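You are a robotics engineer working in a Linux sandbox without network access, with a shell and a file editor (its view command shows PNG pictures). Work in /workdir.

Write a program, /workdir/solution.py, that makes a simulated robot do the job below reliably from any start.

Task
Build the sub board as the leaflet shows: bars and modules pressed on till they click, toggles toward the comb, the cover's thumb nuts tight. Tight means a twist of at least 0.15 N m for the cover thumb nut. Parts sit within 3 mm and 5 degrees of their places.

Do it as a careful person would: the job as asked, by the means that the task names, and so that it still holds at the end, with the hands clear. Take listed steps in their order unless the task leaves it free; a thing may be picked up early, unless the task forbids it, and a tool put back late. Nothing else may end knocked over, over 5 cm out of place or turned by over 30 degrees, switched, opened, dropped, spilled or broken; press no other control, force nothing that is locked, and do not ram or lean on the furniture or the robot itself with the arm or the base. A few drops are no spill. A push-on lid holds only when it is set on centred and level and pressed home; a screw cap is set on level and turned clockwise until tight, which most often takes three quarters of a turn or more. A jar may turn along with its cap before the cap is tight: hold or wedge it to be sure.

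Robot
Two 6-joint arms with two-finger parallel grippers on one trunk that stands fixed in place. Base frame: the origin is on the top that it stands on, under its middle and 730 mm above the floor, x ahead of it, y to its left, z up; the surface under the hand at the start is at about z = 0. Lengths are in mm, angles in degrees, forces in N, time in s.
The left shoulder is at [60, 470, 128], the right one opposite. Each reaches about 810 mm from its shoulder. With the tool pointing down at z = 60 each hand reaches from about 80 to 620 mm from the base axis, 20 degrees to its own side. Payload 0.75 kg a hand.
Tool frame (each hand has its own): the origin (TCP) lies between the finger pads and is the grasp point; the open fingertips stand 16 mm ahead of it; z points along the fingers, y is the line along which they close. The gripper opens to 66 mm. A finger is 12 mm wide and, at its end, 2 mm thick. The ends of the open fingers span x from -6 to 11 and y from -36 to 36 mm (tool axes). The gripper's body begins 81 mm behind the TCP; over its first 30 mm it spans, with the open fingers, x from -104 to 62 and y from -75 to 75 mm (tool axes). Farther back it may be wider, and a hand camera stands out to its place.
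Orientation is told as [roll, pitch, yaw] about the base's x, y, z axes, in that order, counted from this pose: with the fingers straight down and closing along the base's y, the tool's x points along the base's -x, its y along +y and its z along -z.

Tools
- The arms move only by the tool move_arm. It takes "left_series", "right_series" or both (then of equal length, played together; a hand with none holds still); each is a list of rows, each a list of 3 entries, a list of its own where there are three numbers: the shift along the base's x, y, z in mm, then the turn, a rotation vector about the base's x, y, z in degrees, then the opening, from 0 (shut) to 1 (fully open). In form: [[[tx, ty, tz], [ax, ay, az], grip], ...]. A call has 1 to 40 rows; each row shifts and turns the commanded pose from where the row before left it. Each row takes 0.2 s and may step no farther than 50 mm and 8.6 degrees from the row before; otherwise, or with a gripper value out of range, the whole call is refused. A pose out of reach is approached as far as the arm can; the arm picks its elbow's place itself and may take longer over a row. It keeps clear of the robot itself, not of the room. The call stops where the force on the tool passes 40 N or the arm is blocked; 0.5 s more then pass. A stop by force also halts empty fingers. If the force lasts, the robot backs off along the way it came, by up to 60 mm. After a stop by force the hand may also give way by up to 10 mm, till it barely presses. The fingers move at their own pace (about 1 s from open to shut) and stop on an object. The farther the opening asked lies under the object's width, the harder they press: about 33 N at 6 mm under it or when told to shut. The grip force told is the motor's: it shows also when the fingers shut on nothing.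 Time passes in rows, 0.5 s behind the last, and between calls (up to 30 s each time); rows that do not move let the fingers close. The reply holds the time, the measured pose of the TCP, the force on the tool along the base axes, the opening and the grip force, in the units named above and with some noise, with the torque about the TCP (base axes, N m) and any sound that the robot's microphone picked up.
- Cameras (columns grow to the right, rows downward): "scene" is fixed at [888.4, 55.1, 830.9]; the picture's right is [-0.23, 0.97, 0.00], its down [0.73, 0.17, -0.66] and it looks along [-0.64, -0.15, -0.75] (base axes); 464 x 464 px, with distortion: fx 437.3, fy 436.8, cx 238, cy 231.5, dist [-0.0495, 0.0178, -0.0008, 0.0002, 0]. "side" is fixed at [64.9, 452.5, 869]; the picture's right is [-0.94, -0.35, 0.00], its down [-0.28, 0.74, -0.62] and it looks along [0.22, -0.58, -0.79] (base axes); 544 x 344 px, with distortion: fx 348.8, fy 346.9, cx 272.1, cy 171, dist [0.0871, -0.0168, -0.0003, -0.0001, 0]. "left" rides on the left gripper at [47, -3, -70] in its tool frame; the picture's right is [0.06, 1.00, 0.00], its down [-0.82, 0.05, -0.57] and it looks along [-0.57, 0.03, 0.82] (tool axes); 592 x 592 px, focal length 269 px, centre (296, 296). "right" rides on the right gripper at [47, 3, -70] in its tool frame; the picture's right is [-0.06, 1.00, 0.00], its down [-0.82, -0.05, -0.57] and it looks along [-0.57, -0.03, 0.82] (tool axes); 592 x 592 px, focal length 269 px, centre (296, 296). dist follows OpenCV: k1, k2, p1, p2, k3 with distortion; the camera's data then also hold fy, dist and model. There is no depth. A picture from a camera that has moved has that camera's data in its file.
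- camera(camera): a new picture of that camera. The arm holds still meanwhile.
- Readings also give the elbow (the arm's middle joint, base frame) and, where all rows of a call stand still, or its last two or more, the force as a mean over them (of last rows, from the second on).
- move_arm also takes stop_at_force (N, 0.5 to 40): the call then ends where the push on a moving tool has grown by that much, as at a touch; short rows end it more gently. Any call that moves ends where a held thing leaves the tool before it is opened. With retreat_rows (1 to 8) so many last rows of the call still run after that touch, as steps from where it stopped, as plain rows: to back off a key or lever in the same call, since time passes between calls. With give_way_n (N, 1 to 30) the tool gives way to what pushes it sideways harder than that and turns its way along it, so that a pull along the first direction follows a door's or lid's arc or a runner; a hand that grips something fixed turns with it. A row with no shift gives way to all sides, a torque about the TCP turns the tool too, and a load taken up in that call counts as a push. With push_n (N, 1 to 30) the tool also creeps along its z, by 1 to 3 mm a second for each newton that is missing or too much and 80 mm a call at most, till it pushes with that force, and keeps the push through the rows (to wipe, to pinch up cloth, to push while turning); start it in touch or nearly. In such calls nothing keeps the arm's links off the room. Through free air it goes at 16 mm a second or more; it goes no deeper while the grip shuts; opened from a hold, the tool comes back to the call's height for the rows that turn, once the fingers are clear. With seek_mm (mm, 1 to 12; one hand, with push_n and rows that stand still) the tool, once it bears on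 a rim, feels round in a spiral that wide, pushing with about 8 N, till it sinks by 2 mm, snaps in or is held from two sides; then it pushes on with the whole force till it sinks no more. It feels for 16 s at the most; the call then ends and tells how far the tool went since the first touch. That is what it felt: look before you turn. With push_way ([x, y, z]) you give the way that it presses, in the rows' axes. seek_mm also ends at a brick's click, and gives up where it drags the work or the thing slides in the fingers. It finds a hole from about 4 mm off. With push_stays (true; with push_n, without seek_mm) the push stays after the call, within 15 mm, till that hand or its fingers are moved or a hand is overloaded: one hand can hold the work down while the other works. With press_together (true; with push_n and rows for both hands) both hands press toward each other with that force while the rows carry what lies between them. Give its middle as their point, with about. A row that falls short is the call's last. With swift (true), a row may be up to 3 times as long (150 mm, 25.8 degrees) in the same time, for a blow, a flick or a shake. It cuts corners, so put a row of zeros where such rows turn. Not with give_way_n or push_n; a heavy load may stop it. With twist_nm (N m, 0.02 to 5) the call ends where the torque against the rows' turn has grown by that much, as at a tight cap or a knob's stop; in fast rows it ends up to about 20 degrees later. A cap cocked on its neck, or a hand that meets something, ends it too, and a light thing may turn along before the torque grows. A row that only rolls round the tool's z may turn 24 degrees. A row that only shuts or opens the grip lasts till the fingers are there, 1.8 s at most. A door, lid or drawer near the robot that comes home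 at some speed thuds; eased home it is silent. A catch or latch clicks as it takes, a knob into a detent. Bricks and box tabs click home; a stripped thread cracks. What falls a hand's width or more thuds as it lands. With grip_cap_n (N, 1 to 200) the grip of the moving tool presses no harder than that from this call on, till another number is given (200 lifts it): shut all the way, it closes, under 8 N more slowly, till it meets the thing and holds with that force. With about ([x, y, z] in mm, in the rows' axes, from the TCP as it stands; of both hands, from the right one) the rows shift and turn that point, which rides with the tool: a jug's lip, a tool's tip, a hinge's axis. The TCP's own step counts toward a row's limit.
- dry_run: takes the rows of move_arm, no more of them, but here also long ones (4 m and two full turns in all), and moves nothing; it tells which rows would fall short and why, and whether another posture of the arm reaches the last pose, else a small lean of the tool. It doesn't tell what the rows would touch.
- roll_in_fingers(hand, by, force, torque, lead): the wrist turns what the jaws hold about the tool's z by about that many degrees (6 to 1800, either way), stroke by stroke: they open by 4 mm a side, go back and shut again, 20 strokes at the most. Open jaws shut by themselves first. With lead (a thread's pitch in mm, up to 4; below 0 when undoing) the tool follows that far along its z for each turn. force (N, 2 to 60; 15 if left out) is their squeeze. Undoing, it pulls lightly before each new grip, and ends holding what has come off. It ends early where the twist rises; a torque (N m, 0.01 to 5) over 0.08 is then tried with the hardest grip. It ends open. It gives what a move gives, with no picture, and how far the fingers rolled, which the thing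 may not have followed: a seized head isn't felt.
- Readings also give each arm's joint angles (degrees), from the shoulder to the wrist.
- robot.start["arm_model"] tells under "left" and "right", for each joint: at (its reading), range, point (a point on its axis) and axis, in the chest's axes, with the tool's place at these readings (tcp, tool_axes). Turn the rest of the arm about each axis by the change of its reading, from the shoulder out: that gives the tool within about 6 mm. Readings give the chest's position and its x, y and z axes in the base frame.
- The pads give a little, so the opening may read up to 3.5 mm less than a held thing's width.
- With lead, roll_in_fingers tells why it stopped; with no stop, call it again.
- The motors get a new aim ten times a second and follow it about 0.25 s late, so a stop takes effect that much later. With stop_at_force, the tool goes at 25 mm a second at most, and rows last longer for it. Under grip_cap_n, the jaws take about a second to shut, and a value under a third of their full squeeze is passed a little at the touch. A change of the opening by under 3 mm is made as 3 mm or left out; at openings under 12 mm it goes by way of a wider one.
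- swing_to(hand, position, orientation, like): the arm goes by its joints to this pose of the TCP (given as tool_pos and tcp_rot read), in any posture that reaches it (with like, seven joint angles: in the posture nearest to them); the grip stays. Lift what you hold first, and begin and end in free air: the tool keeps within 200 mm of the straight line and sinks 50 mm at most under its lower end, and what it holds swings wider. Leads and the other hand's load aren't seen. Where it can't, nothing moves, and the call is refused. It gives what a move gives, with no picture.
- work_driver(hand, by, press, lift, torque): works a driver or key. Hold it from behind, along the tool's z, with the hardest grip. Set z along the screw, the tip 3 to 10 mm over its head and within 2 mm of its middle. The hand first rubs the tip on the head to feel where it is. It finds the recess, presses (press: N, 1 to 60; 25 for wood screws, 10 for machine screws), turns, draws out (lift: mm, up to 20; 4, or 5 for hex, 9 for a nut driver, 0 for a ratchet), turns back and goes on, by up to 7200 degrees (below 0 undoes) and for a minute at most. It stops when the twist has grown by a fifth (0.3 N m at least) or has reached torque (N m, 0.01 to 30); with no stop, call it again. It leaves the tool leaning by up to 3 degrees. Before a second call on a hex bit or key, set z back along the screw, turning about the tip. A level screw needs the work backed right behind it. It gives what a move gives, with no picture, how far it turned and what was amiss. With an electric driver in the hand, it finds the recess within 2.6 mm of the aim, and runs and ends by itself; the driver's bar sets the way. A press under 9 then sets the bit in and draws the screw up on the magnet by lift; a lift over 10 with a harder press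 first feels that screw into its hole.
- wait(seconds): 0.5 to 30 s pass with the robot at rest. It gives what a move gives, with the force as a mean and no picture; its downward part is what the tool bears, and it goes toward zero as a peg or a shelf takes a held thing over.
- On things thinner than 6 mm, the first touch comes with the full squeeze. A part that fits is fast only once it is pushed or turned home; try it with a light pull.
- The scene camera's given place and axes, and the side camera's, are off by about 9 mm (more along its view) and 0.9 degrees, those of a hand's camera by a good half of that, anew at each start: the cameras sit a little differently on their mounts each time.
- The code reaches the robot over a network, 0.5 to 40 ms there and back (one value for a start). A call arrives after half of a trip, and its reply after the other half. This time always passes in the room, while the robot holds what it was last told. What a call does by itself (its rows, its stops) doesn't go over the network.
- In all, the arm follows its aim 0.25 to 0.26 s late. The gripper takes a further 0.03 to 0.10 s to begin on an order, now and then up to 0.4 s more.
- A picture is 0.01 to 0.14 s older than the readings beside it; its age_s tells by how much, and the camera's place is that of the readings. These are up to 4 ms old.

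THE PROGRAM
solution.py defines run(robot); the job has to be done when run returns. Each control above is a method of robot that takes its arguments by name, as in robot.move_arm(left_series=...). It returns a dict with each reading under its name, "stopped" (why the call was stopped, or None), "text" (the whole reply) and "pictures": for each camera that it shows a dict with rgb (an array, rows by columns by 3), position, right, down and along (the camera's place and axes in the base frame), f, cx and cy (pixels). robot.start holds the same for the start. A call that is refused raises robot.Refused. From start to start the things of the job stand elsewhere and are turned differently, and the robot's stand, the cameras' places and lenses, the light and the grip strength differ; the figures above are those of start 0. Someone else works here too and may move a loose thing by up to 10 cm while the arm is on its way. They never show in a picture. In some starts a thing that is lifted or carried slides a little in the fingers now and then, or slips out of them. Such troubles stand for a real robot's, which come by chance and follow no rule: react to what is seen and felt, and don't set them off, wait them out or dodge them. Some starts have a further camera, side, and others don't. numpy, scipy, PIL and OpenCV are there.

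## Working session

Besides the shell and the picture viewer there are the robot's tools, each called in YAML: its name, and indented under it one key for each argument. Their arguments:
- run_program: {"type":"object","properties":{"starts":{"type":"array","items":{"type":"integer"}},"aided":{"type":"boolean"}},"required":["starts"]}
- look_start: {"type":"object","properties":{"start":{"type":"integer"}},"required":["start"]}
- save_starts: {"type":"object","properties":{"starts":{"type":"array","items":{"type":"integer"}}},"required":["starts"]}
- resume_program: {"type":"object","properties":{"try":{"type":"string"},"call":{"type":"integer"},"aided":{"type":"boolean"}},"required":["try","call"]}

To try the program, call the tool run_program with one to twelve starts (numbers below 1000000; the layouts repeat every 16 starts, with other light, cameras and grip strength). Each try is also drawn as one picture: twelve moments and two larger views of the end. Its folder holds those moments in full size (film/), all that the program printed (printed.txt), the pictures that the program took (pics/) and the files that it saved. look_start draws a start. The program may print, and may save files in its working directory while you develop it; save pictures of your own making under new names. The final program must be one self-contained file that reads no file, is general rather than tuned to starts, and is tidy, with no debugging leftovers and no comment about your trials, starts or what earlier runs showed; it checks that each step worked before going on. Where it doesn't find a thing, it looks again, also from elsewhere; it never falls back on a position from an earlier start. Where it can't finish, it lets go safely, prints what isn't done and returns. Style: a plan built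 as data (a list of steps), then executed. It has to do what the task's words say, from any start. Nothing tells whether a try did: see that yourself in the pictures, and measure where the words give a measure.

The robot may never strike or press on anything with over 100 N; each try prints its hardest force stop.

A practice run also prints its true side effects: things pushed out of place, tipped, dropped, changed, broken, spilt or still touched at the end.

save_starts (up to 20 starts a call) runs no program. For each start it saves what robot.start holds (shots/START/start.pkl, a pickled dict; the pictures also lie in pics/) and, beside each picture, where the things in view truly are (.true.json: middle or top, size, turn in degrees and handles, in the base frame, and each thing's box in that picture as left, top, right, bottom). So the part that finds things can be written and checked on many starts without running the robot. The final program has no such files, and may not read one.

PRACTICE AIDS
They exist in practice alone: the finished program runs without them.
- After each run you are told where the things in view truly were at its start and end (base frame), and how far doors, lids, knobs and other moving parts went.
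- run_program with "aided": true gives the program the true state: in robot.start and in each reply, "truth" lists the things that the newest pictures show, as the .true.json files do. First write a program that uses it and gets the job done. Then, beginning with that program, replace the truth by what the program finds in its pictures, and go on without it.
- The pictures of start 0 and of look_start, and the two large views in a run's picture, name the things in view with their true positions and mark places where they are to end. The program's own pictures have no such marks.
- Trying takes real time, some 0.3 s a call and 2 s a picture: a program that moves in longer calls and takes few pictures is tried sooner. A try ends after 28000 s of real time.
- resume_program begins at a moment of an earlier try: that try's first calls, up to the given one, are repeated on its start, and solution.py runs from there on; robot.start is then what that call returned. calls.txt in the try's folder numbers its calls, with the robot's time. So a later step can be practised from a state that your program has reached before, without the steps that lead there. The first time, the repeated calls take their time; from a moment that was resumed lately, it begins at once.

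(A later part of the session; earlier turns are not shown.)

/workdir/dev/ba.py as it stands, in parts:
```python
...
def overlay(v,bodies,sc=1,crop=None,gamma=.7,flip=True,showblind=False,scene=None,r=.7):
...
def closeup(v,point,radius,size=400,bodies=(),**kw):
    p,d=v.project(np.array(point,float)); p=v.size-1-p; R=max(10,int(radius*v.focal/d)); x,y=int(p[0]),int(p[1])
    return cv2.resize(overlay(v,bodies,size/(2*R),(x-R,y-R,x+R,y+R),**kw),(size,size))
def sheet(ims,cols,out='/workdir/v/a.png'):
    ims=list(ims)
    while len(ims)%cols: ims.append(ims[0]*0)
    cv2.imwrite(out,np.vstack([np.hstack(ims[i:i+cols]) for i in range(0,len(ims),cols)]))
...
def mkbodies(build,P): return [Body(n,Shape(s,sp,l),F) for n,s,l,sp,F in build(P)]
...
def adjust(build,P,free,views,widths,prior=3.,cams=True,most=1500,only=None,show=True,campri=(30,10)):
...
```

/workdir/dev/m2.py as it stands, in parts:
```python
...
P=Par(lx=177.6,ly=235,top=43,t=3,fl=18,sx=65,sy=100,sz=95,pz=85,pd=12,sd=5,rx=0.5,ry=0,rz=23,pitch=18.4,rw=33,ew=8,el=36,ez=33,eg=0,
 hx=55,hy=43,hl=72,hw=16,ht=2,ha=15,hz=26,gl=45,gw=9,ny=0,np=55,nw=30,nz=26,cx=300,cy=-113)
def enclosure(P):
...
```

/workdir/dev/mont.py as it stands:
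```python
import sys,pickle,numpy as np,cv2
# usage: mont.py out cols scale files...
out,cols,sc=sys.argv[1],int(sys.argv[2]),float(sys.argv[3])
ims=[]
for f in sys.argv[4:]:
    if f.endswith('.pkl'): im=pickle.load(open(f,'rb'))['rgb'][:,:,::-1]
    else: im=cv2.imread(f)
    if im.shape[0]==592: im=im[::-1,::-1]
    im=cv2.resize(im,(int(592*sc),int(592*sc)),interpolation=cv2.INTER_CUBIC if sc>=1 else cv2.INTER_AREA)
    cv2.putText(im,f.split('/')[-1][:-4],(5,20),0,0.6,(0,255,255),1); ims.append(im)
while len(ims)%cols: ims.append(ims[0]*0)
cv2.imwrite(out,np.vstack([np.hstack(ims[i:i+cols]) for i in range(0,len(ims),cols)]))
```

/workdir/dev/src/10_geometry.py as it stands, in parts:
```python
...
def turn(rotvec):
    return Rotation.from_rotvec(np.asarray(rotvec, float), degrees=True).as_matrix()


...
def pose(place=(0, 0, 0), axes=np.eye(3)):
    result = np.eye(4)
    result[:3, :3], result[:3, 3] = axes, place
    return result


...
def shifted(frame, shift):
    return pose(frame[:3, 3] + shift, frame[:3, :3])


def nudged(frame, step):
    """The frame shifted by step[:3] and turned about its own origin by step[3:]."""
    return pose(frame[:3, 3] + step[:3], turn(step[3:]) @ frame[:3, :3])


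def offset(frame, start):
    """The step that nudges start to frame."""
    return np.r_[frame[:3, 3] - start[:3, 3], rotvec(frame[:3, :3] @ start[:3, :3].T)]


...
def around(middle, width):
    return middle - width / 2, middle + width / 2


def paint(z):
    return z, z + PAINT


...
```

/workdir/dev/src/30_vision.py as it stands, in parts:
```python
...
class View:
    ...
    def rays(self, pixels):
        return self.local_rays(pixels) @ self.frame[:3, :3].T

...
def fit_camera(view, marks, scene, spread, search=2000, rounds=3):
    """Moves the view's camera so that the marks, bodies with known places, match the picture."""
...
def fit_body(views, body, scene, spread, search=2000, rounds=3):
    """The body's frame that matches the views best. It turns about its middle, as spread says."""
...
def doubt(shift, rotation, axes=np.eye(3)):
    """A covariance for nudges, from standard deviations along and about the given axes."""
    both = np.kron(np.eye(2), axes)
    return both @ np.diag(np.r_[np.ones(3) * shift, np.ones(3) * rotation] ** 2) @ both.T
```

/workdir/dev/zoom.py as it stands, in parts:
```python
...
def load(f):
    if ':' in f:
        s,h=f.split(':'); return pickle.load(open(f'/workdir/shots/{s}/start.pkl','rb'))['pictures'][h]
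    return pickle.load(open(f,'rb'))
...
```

View /workdir/v/a.png

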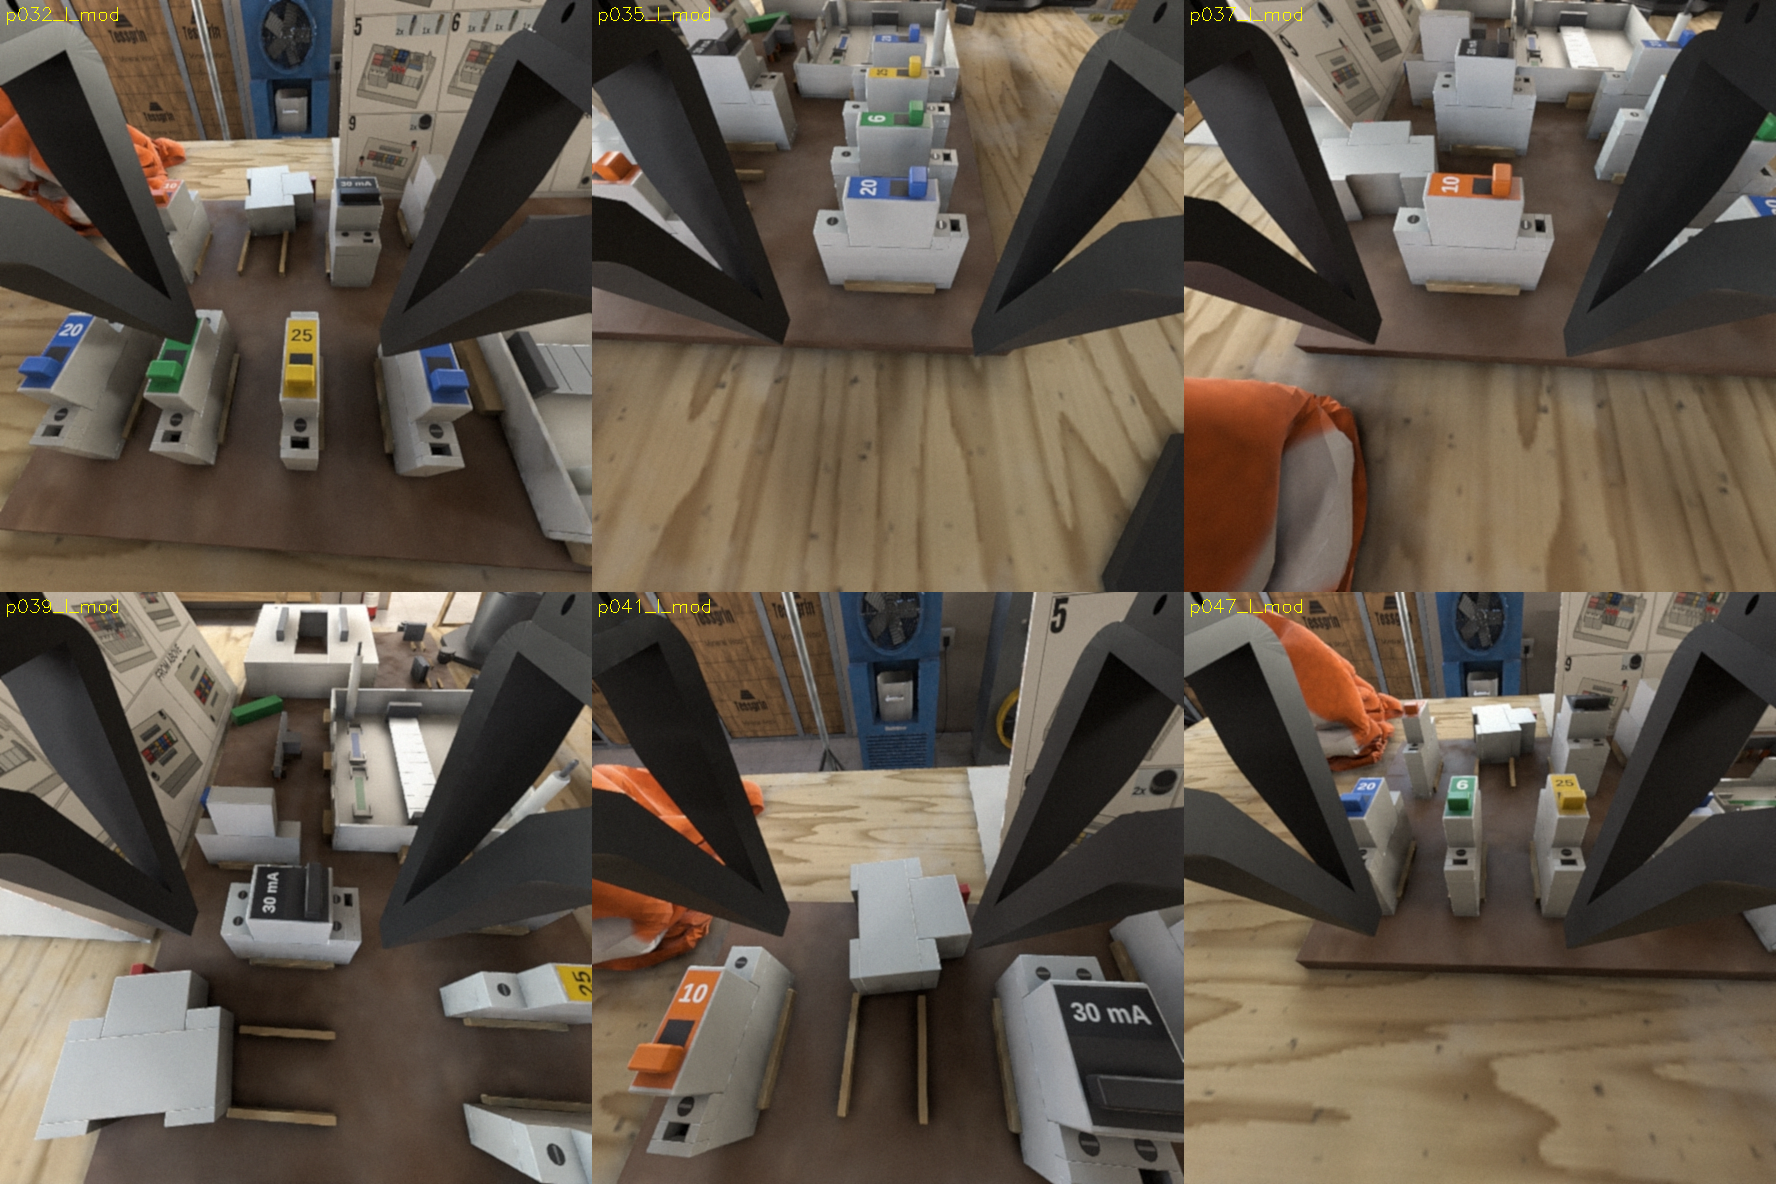

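```bash
cd /workdir/dev; cat > m4.py <<'E'
from m2 import *
M,FR=pickle.load(open('cams1.pkl','rb'))
for v,F in zip(views,FR): v.frame=shifted(F,[0,0,3.5]) if v.hand=='right' else F
P.update(lx=180,t=2.9,fl=18.5,top=46.5,sx=65.9,sy=100,sz=97.3,pz=86.2,pd=12,sd=4.8,rx=0,ry=0,rz=25.65,pitch=18.05,rw=35,ew=8,el=39.5,ez=39.8,eg=.3,hx=60,hy=43,hl=71.4,hw=15.3,ht=1.9,ha=15.5,hz=23.4,gl=50,gw=9,ny=0,np=55.1,nw=30,nz=26)
P.update(w=17.4,W=35.4,L=82,hb=48,nl=45,hn=72,sw=36,sh=7,t0=-15,t1=-8,tw=4,tz=80,f0=-21,f1=21,fw=2,k0=-8,k1=3,kw=8,scx=27.5,scd=7,o0=-38.5,o1=-33.5,ow=7,
  stl=50,stg=1,stw=3,stz=21,bx0=185,bx1=515,by0=-520,by1=330,mx=484,my=183,myaw=7)
def module(P,poles,c,holes):
    w=P.w if poles==1 else P.W
    s=[box(P.L,w,(P.sh,P.hb),'case'),box((P.sw/2,P.L/2),w,(0,P.hb),'case'),box((-P.sw/2,-P.L/2),w,(0,P.hb),'case'),box(P.nl,w,(P.hb,P.hn),'case')]
    if c:
        s+=[box((P.f0,P.f1),w-P.fw,paint(P.hn),c),box((P.t0,P.t1),w-P.tw,(P.hn,P.tz),c),box((P.k0,P.k1),w-P.kw,paint(P.hn+PAINT),'black')]
        for y in ([0] if poles==1 else [9,-9]): s+=[rod(e*P.scx,y,P.scd,paint(P.hb),'black') for e in(1,-1)]
        s+=[box((P.o0,P.o1),around(y,P.ow),paint(P.hb),'black') for y in holes]
    return s
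MODS=[('a20',263,87,1,'blue',[0]),('a25',263,152,1,'yellow',[0]),('a6',263,215,1,'green',[0]),('b20',263,277,1,'blue',[0]),('elb',408,112,2,'black',[-9]),('main',408,197,2,'red',[]),('a10',408,272,1,'orange',[0]),('blank',448,37,1,None,[])]
for n,x,y,*_ in MODS: P[n+'x']=x; P[n+'y']=y
def build2(P):
    s,l=enclosure(P); out=[('enc',s,l,3,pose([P.cx,P.cy,0]))]; b=[box((P.bx0,P.bx1),(P.by0,P.by1),(0,15),'board')]
    for n,x,y,poles,c,holes in MODS:
        x,y=P[n+'x'],P[n+'y']; F=pose([x,y,15]); w=P.w if poles==1 else P.W
        if n=='main': F=pose([P.mx,P.my,15+P.W/2],turn(Z*P.myaw)@turn(X*90))@pose([0,0,-40])
        out.append((n,module(P,poles,c,holes),[],2.5,F))
        b+=[box(around(x,P.stl),y+e*(w/2+P.stg+np.array([0,P.stw])),(15,P.stz),'strip') for e in(1,-1)]
    return out+[('board',b,[],4,pose())]
def mods(P): return mkbodies(build2,P)
if __name__=='__main__':
    B=mods(P)
    for i in range(31,48):
        v=views[i]; fit=fit_camera(v,B[1:-1],B,doubt(14,2),8000,5); print(i,'%.2f %d'%(fit.score,fit.support),offset(v.frame,v.kin))
    sheet([overlay(views[i],B,1) for i in (32,35,37,39,41,47)],3)
    pickle.dump((M,[v.frame for v in views]),open('/workdir/dev/cams2.pkl','wb'))
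E
time python3 m4.py
```

```text
31 0.54 809 [-1.36 -1.27 -7.82  3.01 -3.18 -0.29]
32 0.49 970 [-1.42 -0.99 -6.79  3.17 -3.01 -0.93]
33 0.52 687 [ 2.43  1.48 -1.91  3.6  -2.93 -1.01]
34 0.52 701 [ 3.16  2.57  0.3   4.18 -1.74 -1.04]
35 0.47 632 [ 3.37  2.46  1.31  4.34 -1.36 -1.6 ]
36 0.52 828 [ 3.24  1.58  0.23  4.21 -1.28 -1.09]
37 0.50 569 [ 2.29  1.23  2.13  4.1  -0.5  -1.42]
38 0.57 771 [ 0.61  0.47  0.58  4.25 -1.85 -0.67]
39 0.55 687 [-0.09 -0.29 -0.67  4.1  -2.32 -0.21]
40 0.57 556 [-2.37 -2.37 -5.8   3.52 -2.27 -0.33]
41 0.47 570 [-2.64 -2.61 -3.74  3.86 -1.5  -0.47]
42 0.52 369 [-3.39 -1.26 -2.66  4.23 -2.14 -0.37]
43 0.52 504 [-3.16 -1.82 -4.38  3.54 -2.37  0.08]
44 0.52 255 [-0.26  0.47 -6.02  2.91 -2.41  0.12]
45 0.55 294 [ -4.22  -0.99 -10.93   1.93  -4.24  -0.21]
46 0.48 568 [ -1.76  -0.57 -12.16   2.66  -4.04  -1.34]
47 0.48 628 [ 0.17 -0.08 -7.67  2.91 -3.46 -1.46]
real	0m8.715s
user	0m12.014s
sys	0m0.687s
```

```bash
cd /workdir/dev; cat > m5.py <<'E'
from m4 import *
M,FR=pickle.load(open('cams2.pkl','rb'))
for v,F in zip(views,FR): v.frame=F
L=[views[i] for i in range(31,48)]
keys='w W L hb nl hn sw sh t0 t1 tw tz f0 f1 fw k0 k1 kw scx scd o0 o1 ow stl stg stw stz mx my myaw'.split()
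B=mods(P)
adjust(build2,P,keys,L,[3,2,2,1.5,1,1],only=[b.name for b in B[1:]])
B=mods(P)
F,fit=fit_body([views[i] for i in (33,35,37,38,39,44,45)],B[0],B,doubt([12,20,1],[.1,.1,1]),6000,5); print(F,fit.score)
P.cx,P.cy=0,0; P['cx'],P['cy']=F[0,3],F[1,3]; B=mkbodies(build2,Par(P))
sheet([overlay(views[i],B,2,c) for i,c in((32,(150,200,446,496)),(35,(160,30,456,326)),(37,(100,30,396,326)),(39,(30,260,326,556)),(39,(180,0,476,296)),(41,(200,240,496,536)))],3)
pickle.dump((M,[v.frame for v in views],dict(P)),open('/workdir/dev/cams3.pkl','wb'))
E
sed -i 's/^P.cx,P.cy=0,0; //' m5.py; time python3 m5.py
```

```text
rms 0.48 scores [0.72 0.73 0.75 0.69 0.67 0.68 0.66 0.75 0.71 0.75 0.76 0.75 0.73 0.68 0.67 0.64 0.67]
w=17.53, W=35.45, L=82.18, hb=49.34, nl=44.86, hn=71.28, sw=35.43, sh=5.31, t0=-15.54, t1=-8.09, tw=5.53, tz=78.93, f0=-20.43, f1=20.26, fw=2.50, k0=-7.93, k1=0.80, kw=6.22, scx=26.91, scd=6.30, o0=-37.00, o1=-32.10, ow=8.74, stl=50.75, stg=0.48, stw=4.27, stz=22.40, mx=484.17, my=182.17, myaw=8.10
[[  1.    -0.    -0.   287.94]
 [  0.     1.     0.   -93.38]
 [  0.    -0.     1.     0.4 ]
 [  0.     0.     0.     1.  ]] 0.583000888341251
real	0m11.782s
user	0m20.042s
sys	0m0.414s
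```

View /workdir/v/a.png

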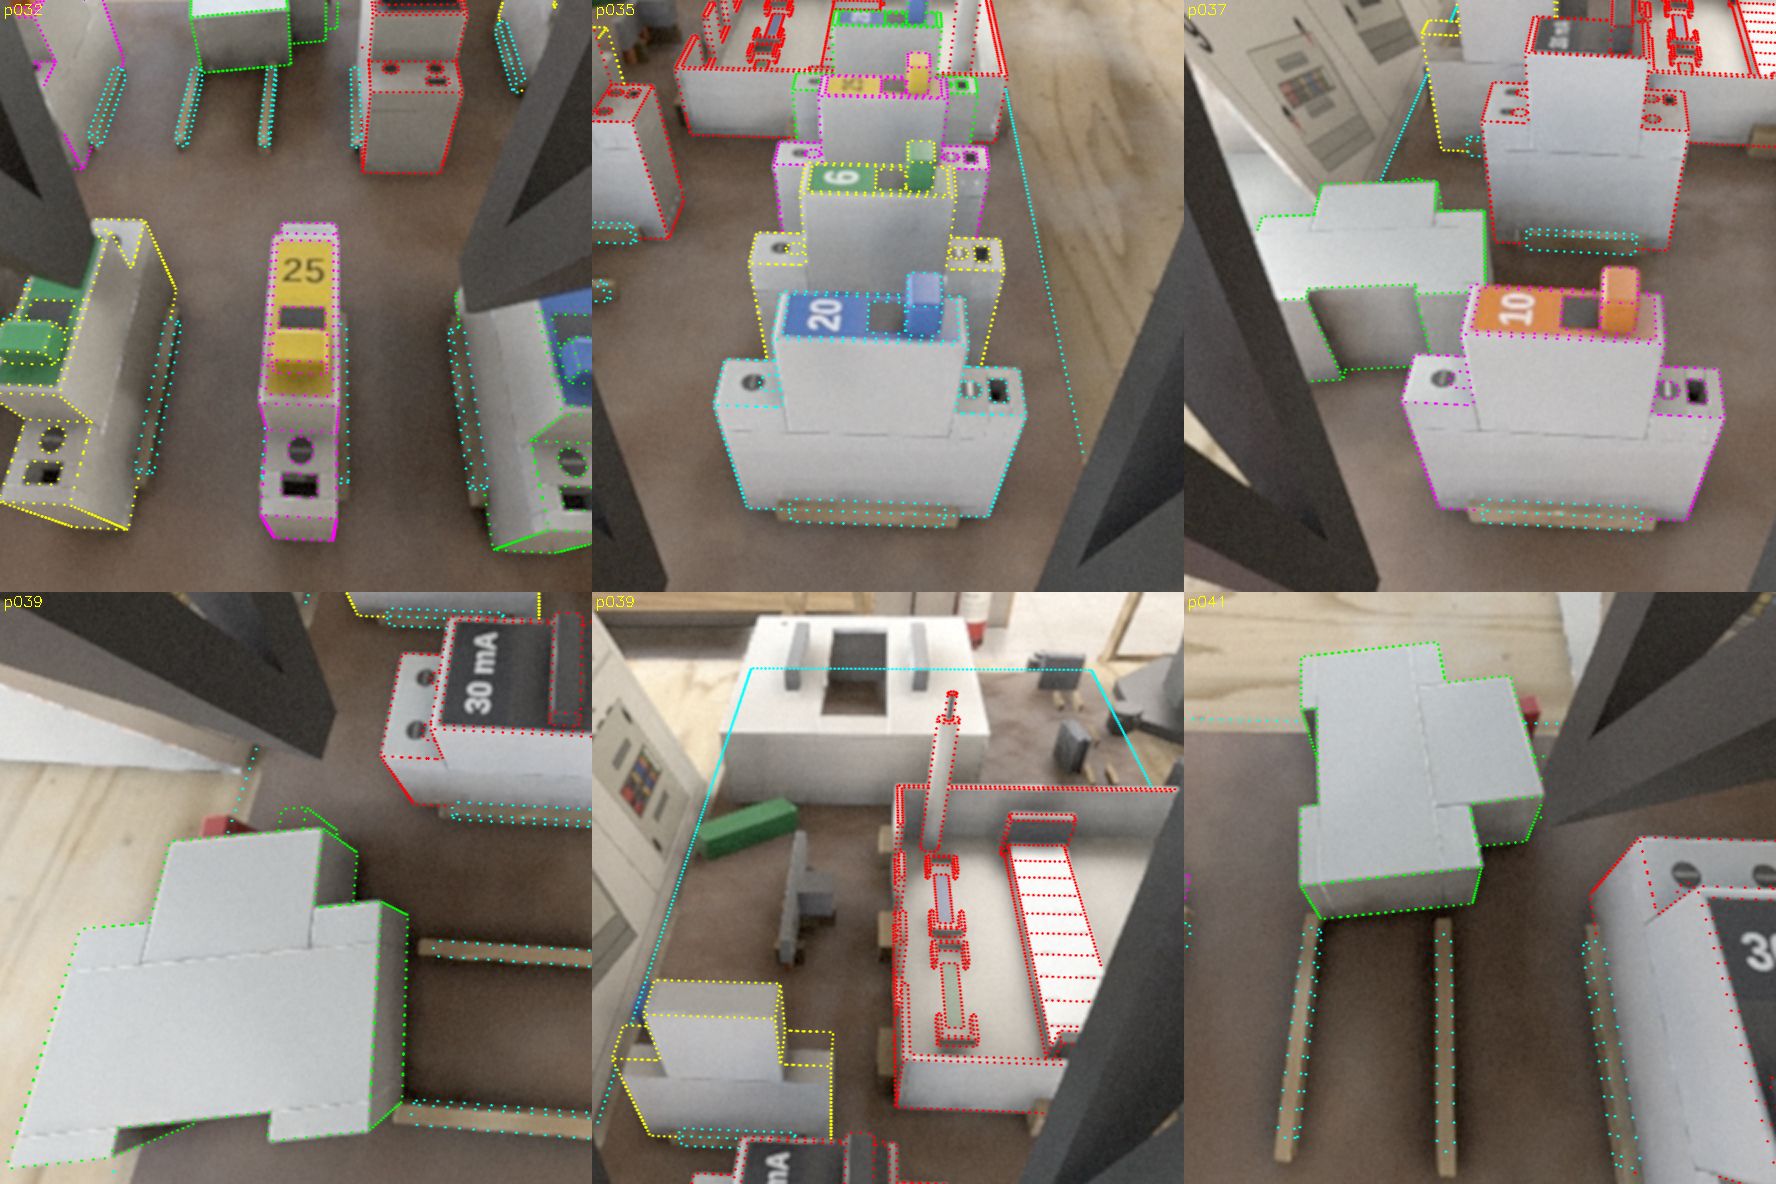

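```bash
cd /workdir/dev; cat > m6.py <<'E'
from m4 import *
M,FR,P3=pickle.load(open('cams3.pkl','rb')); P.update(P3)
for v,F in zip(views,FR): v.frame=F
for i in range(31):
    v=views[i]
    v.frame=shifted(v.frame,[P.cx-300,P.cy+113,0]) if i in (0,1,2,3,4,5,7,8,9,10,11,12) else nudged(v.kin,np.array([0,-5,3,0,1.5,-1.7]))
if __name__=='__main__':
    pickle.dump((M,[v.frame for v in views],dict(P)),open('/workdir/dev/cams4.pkl','wb'))
    ims=[closeup(views[i],p,r,440) for i,p,r in[(13,(426,-113,30),62),(14,(426,-113,30),55),(15,(426,-113,30),62),(12,(426,-113,30),62),(16,(479,-207,22),45),(14,(479,-207,22),45),(12,(474,-29,22),45),(15,(474,-29,22),45),
     (23,(243,-320,27),26),(25,(243,-320,27),26),(26,(149,-305,12),26),(29,(226,-560,9),22)]]
    sheet(ims,4)
E
time python3 m6.py
```

```text
real	0m0.906s
user	0m0.804s
sys	0m0.222s
```

View /workdir/v/a.png

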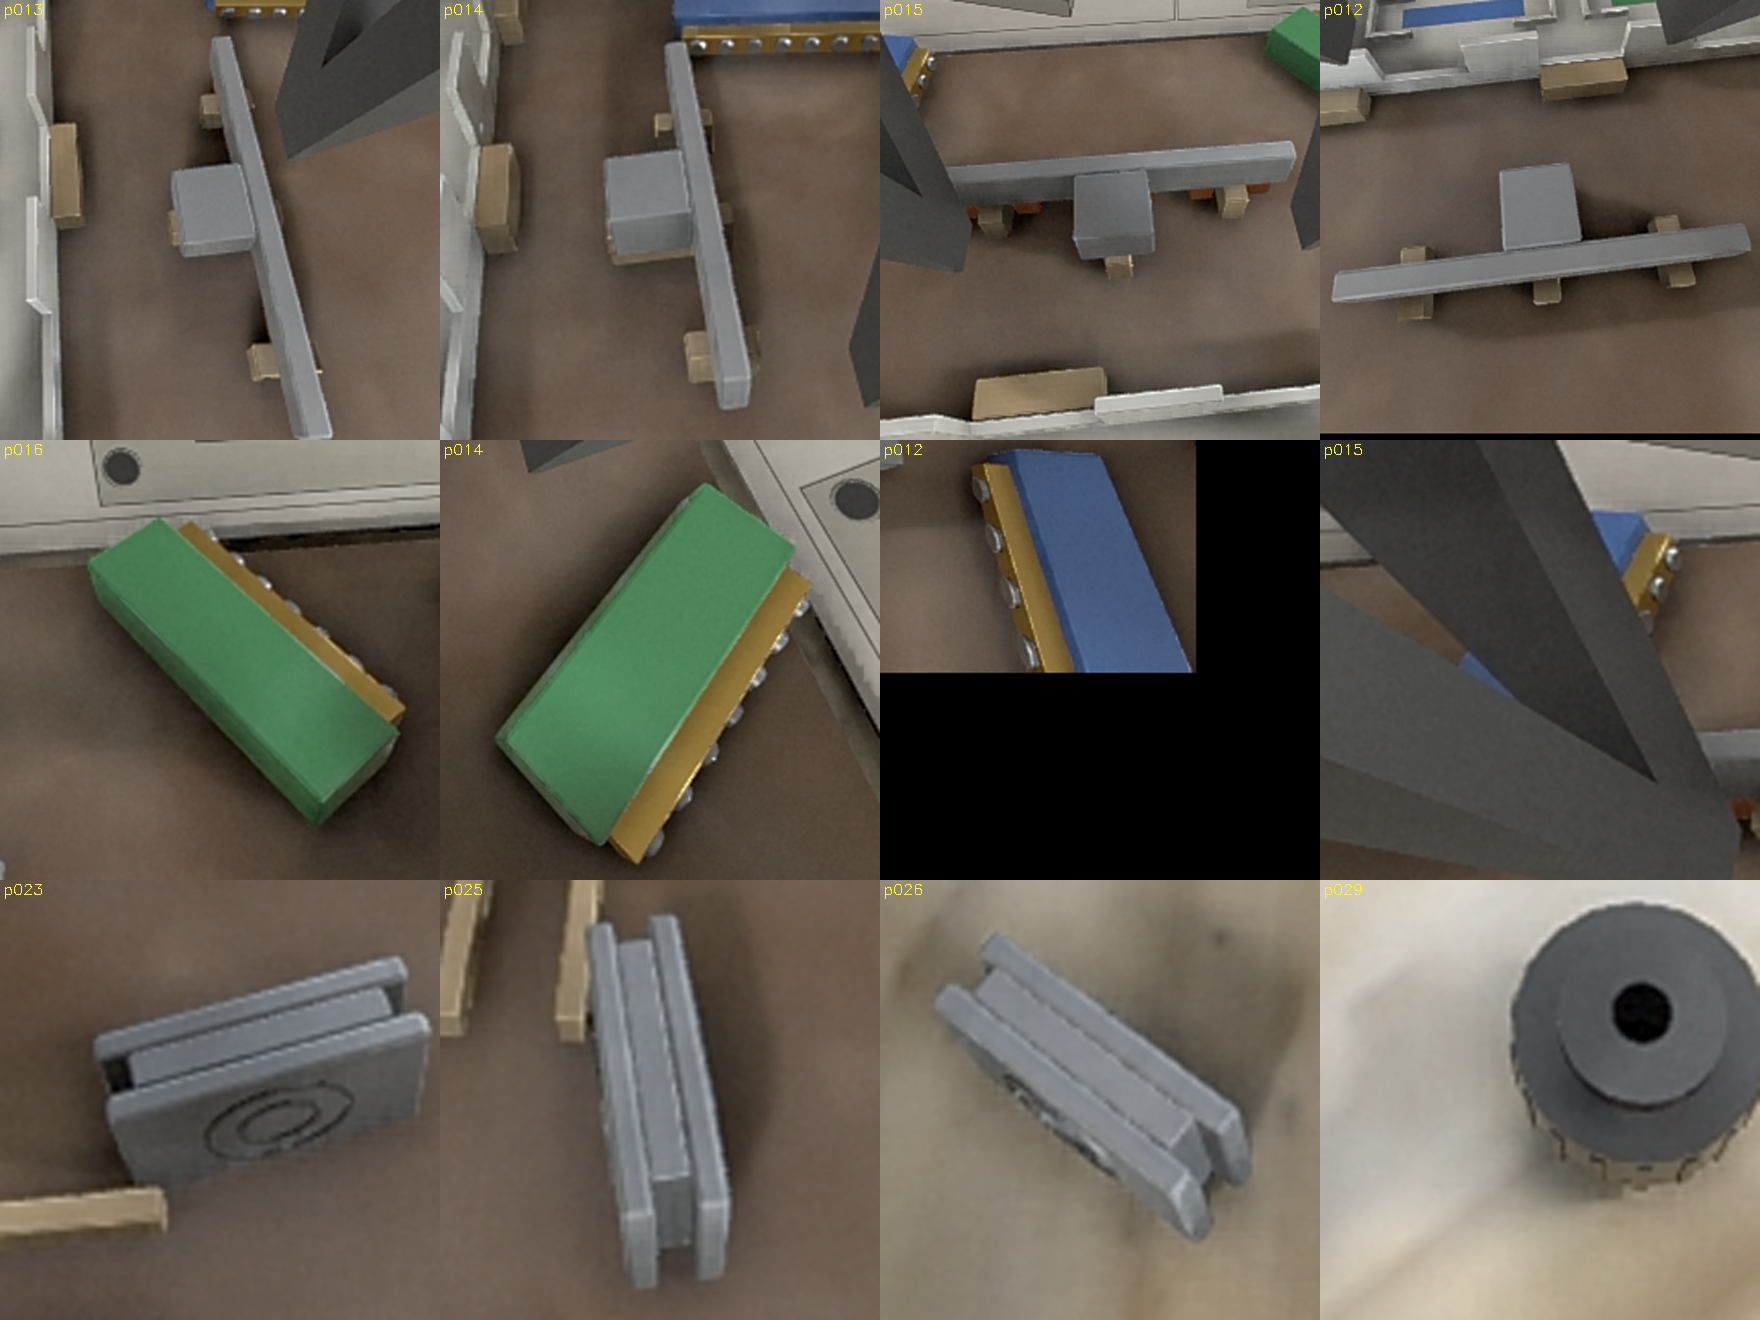

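```bash
cd /workdir; python3 dev/mont.py v/a.png 3 1 runs/004_start0/p01[89]*.pkl runs/004_start0/p02[0178]*.pkl
```

```text
(no output)
```

View /workdir/v/a.png

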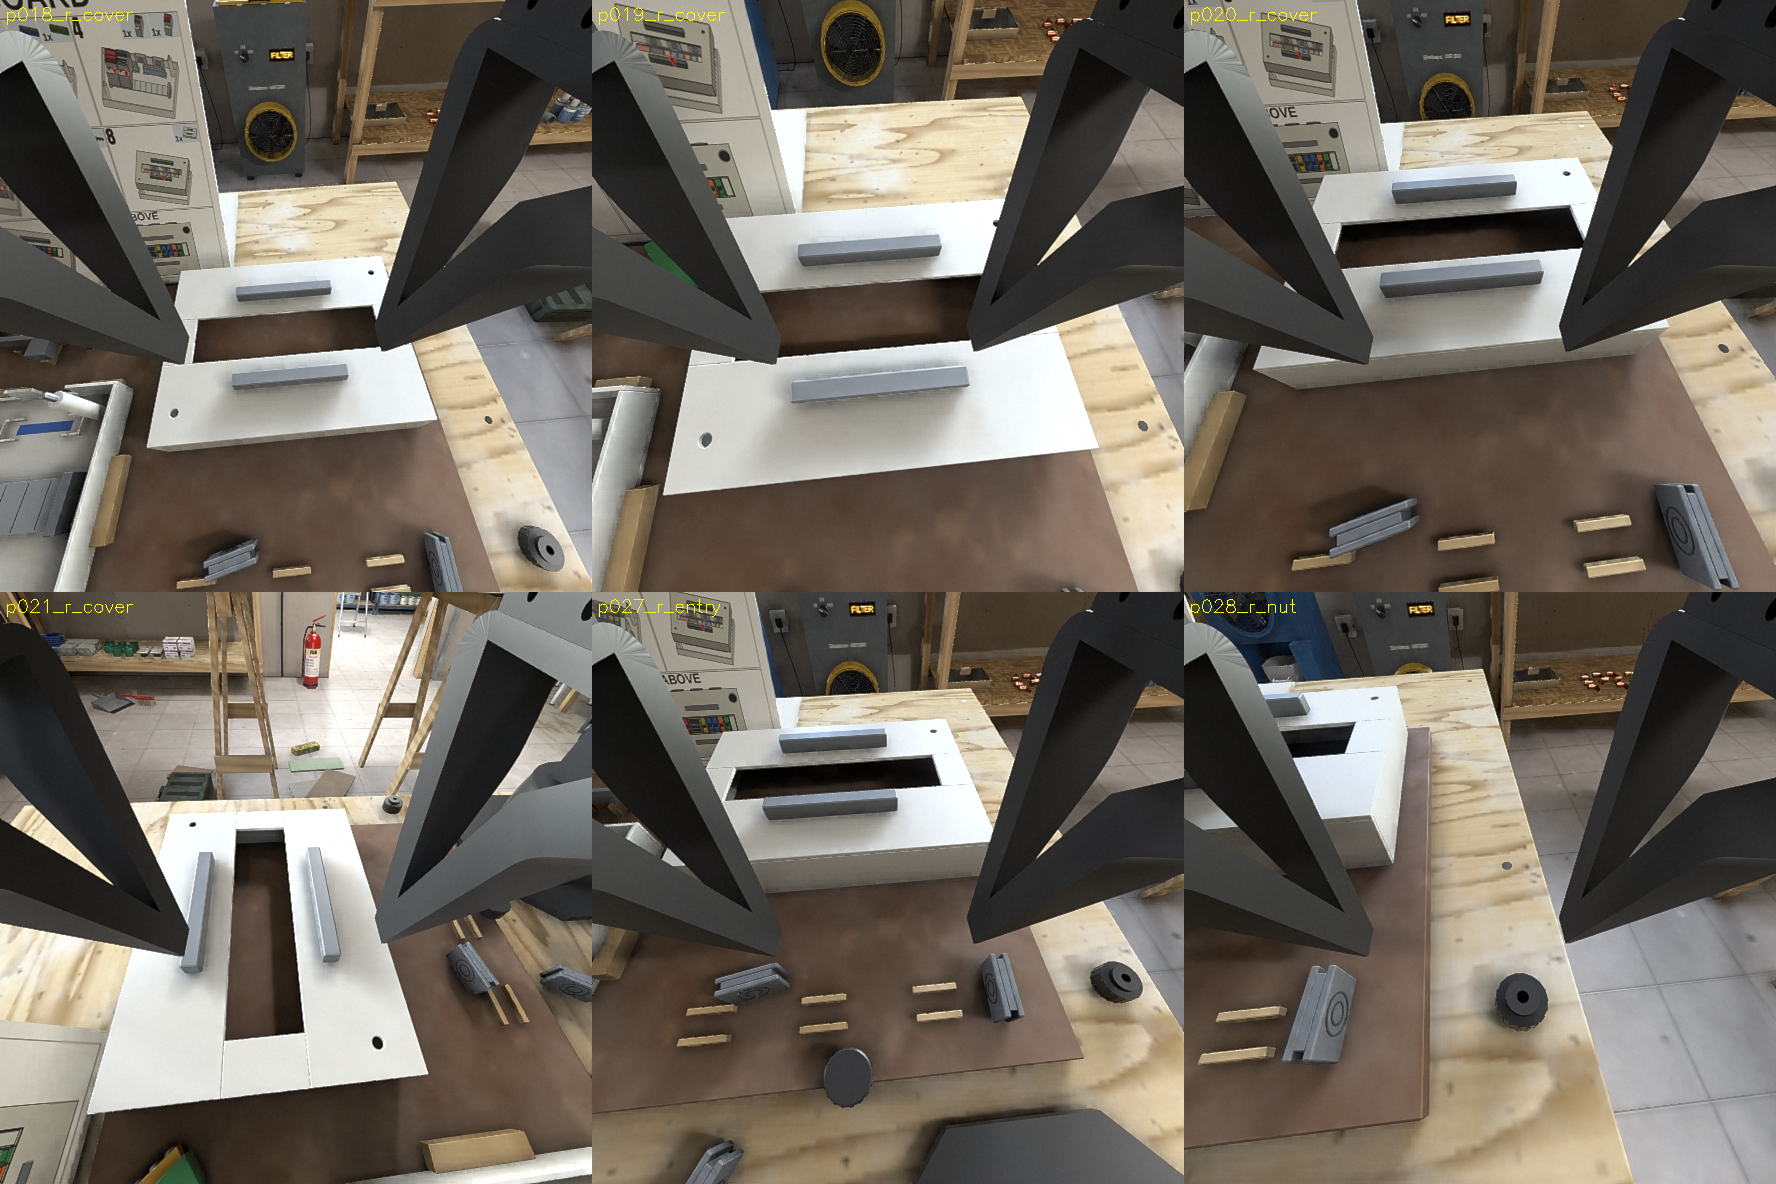

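```bash
cd /workdir/dev; cat > m7.py <<'E'
from m4 import *
M,FR,P3=pickle.load(open('cams4.pkl','rb')); P.update(P3)
for v,F in zip(views,FR): v.frame=F
P.update(hb0=42,stl=58,bx1=508,by0=-512,cl=104,ct=5,cb=11,ch=23,chw=20,chl=20,chb=11,tw2=7,tt=2,cox=426,coy=-113,coz=18,
 bl=70,bw=14,bh=18,brl=66,brw=8,brh=25,enl=36,ent=11,enh=23,enf=3,enc=29.4,enb=3,nd=24.4,nb=14,nbh=4,nh=17,
 cvl=235,cvw=180,cvh=43,wl=182,ww=47,rbx=52,rbl=100,rbw=10,rbh=55,hd=7,hox=66,hoy=100,cvx=408,cvy=-373,cvyaw=0,
 wdl=30,wdt=10,wdz=25,wdy=90,wds=60)
def module2(P,poles,c,holes):
    s=module(P,poles,c,holes); w=P.w if poles==1 else P.W
    s[:4]=[box(P.L,w,(P.sh,P.hb0),'case'),box((P.sw/2,P.L/2),w,(0,P.hb0),'case'),box((-P.sw/2,-P.L/2),w,(0,P.hb0),'case'),box(P.nl,w,(P.hb0,P.hn),'case')]
    if c: s.append(box(P.L,w,(P.hb0,P.hb),'case'))
    return s
def comb(P): return [box(P.ct,P.cl,(P.cb,P.ch),'grey'),box((-P.ct/2,-P.ct/2-P.chl),P.chw,(P.chb,P.ch),'grey')]+[box(P.tt,around(18*k-45,P.tw2),(0,P.cb),'copper') for k in range(6)]
def bar(P,c): return [box(P.bw,P.bl,(0,P.bh),c),box(P.brw,P.brl,(P.bh,P.brh),'brass')]
def entry(P): return [box((e*P.ent/2,e*(P.ent/2-P.enf)),P.enl,(0,P.enh),'grey') for e in(1,-1)]+[box(P.ent-2*P.enf,P.enc,(P.enb,P.enh),'grey')]
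def nut(P): return [rod(0,0,P.nd,(P.nbh,P.nh),'black'),rod(0,0,P.nb,(0,P.nbh),'black')]
def cover(P):
    s=[]; a,b=P.cvw/2,P.cvl/2; top=(P.cvh-3,P.cvh)
    for e in(1,-1): s+=[box((e*a,e*(a-3)),P.cvl,(0,P.cvh),'white'),box(P.cvw,(e*b,e*(b-3)),(0,P.cvh),'white'),box((e*a,e*P.ww/2),P.cvl,top,'white'),box(P.cvw,(e*b,e*P.wl/2),top,'white'),box(around(e*P.rbx,P.rbw),P.rbl,(P.cvh,P.rbh),'grey'),rod(e*P.hox,-e*P.hoy,P.hd,paint(P.cvh),'black')]
    return s
LOOSE=dict(earth=(479,-207,22,37+90,90),neutral=(474,-29,22,-9+90,-90),e1=(149,-305,11.5,-32+90,0),e2=(243,-320,26.5,101+90,0),e3=(226,-472,26.5,-3+90,0),n1=(226,-560,8.5,0,180))
for k,v in LOOSE.items(): P[k+'x'],P[k+'y'],P[k+'a']=v[0],v[1],v[3]
EXTRA=[]
def build3(P):
    s,l=enclosure(P)
    out=[('enc',s,l,3,pose([P.cx,P.cy,0]))]; b=[box((P.bx0,P.bx1),(P.by0,P.by1),(0,15),'board')]
    for e in(1,-1):
        b+=[box(P.cx+e*(90.3+np.array([0,P.wdt])),around(P.cy+k*P.wdy,P.wdl),(15,P.wdz),'strip') for k in(-1,0,1)]
        b+=[box(around(P.cx,P.wds),P.cy+e*(117.8+np.array([0,P.wdt])),(15,P.wdz),'strip')]
    for n,x,y,poles,c,holes in MODS:
        x,y=P[n+'x'],P[n+'y']; F=pose([x,y,15]); w=P.w if poles==1 else P.W
        if n=='main': F=pose([P.mx,P.my,15+P.W/2],turn(Z*(P.myaw+180))@turn(X*-90))@pose([0,0,-40])
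        out.append((n,module2(P,poles,c,holes),[],2.5,F))
        b+=[box(around(x,P.stl),y+e*(w/2+P.stg+np.array([0,P.stw])),(15,P.stz),'strip') for e in(1,-1)]
    out.append(('comb',comb(P),[],2,pose([P.cox+10,P.coy,P.coz])))
    for k,(x,y,z,a,t) in LOOSE.items():
        s,h=(bar(P,'green' if k=='earth' else 'blue'),13) if len(k)>2 else (entry(P),11.5) if k[0]=='e' else (nut(P),8.5)
        out.append((k,s,[],1.5,pose([P[k+'x'],P[k+'y'],z],turn(Z*P[k+'a'])@turn(Y*t))@pose([0,0,-h])))
    out.append(('cover',cover(P),[],4,pose([P.cvx,P.cvy,15],turn(Z*P.cvyaw))))
    for f in EXTRA: b+=f(P)
    return out+[('board',b,[],4,pose())]
def ground(i,c,z):
    v=views[i]; r=v.rays((v.size-1-np.array([c],float)))[0]; return v.eye+r*(z-v.eye[2])/r[2]
if __name__=='__main__':
    B=mkbodies(build3,P)
    for i in [6]+list(range(13,31)):
        v=views[i]; fit=fit_camera(v,[b for b in B if b.name!='board'],B,doubt(6,1.5),8000,5); print(i,'%.2f %d'%(fit.score,fit.support),offset(v.frame,v.kin))
    sheet([overlay(views[i],B,1) for i in (12,14,18,21,27,28)],3)
    pickle.dump((M,[v.frame for v in views],dict(P)),open('/workdir/dev/cams5.pkl','wb'))
E
time python3 m7.py
```

```text
6 0.62 594 [-1.48 -2.36  2.64 -0.04  1.6  -1.66]
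13 0.60 947 [ 1.15 -7.33  1.32  0.04  1.77 -1.69]
14 0.53 924 [ 0.71 -6.34  1.    0.02  1.67 -1.81]
15 0.67 502 [-1.91 -1.95  2.22  0.21  1.54 -1.77]
16 0.37 285 [ 5.91 -2.76  2.34  1.14  3.49 -2.66]
17 0.63 561 [-2.81 -4.8   1.98  0.33  1.22 -1.54]
18 0.66 781 [-3.54  0.93  1.41  0.44  1.39 -1.53]
19 0.61 391 [-1.51  2.58  3.04 -0.13  1.62 -1.63]
20 0.56 547 [-2.05  1.04  1.84  0.43  1.66 -1.88]
21 0.59 477 [ 1.81  1.54  0.66  0.28  1.37 -1.65]
22 0.54 655 [-1.38 -0.61  1.58  0.09  1.71 -1.76]
23 0.43 510 [-2.09 -0.2   0.81  0.09  1.39 -1.85]
24 0.56 660 [-1.78 -3.14  0.98 -0.08  1.54 -1.96]
25 0.62 333 [ 1.69 -5.03 -0.75  0.11  1.95 -1.88]
26 0.60 325 [ 1.7  -4.8   1.46 -0.63  1.97 -1.87]
27 0.54 490 [-2.28  0.58  2.    0.64  1.66 -1.91]
28 0.64 240 [-1.28  2.54  3.24  0.67  1.34 -1.83]
29 0.62 72 [ 0.89  2.92  0.24  1.54  1.33 -1.98]
30 0.69 721 [-3.32  1.93  1.74  0.3   1.48 -1.66]
real	0m12.935s
user	0m16.315s
sys	0m0.659s
```

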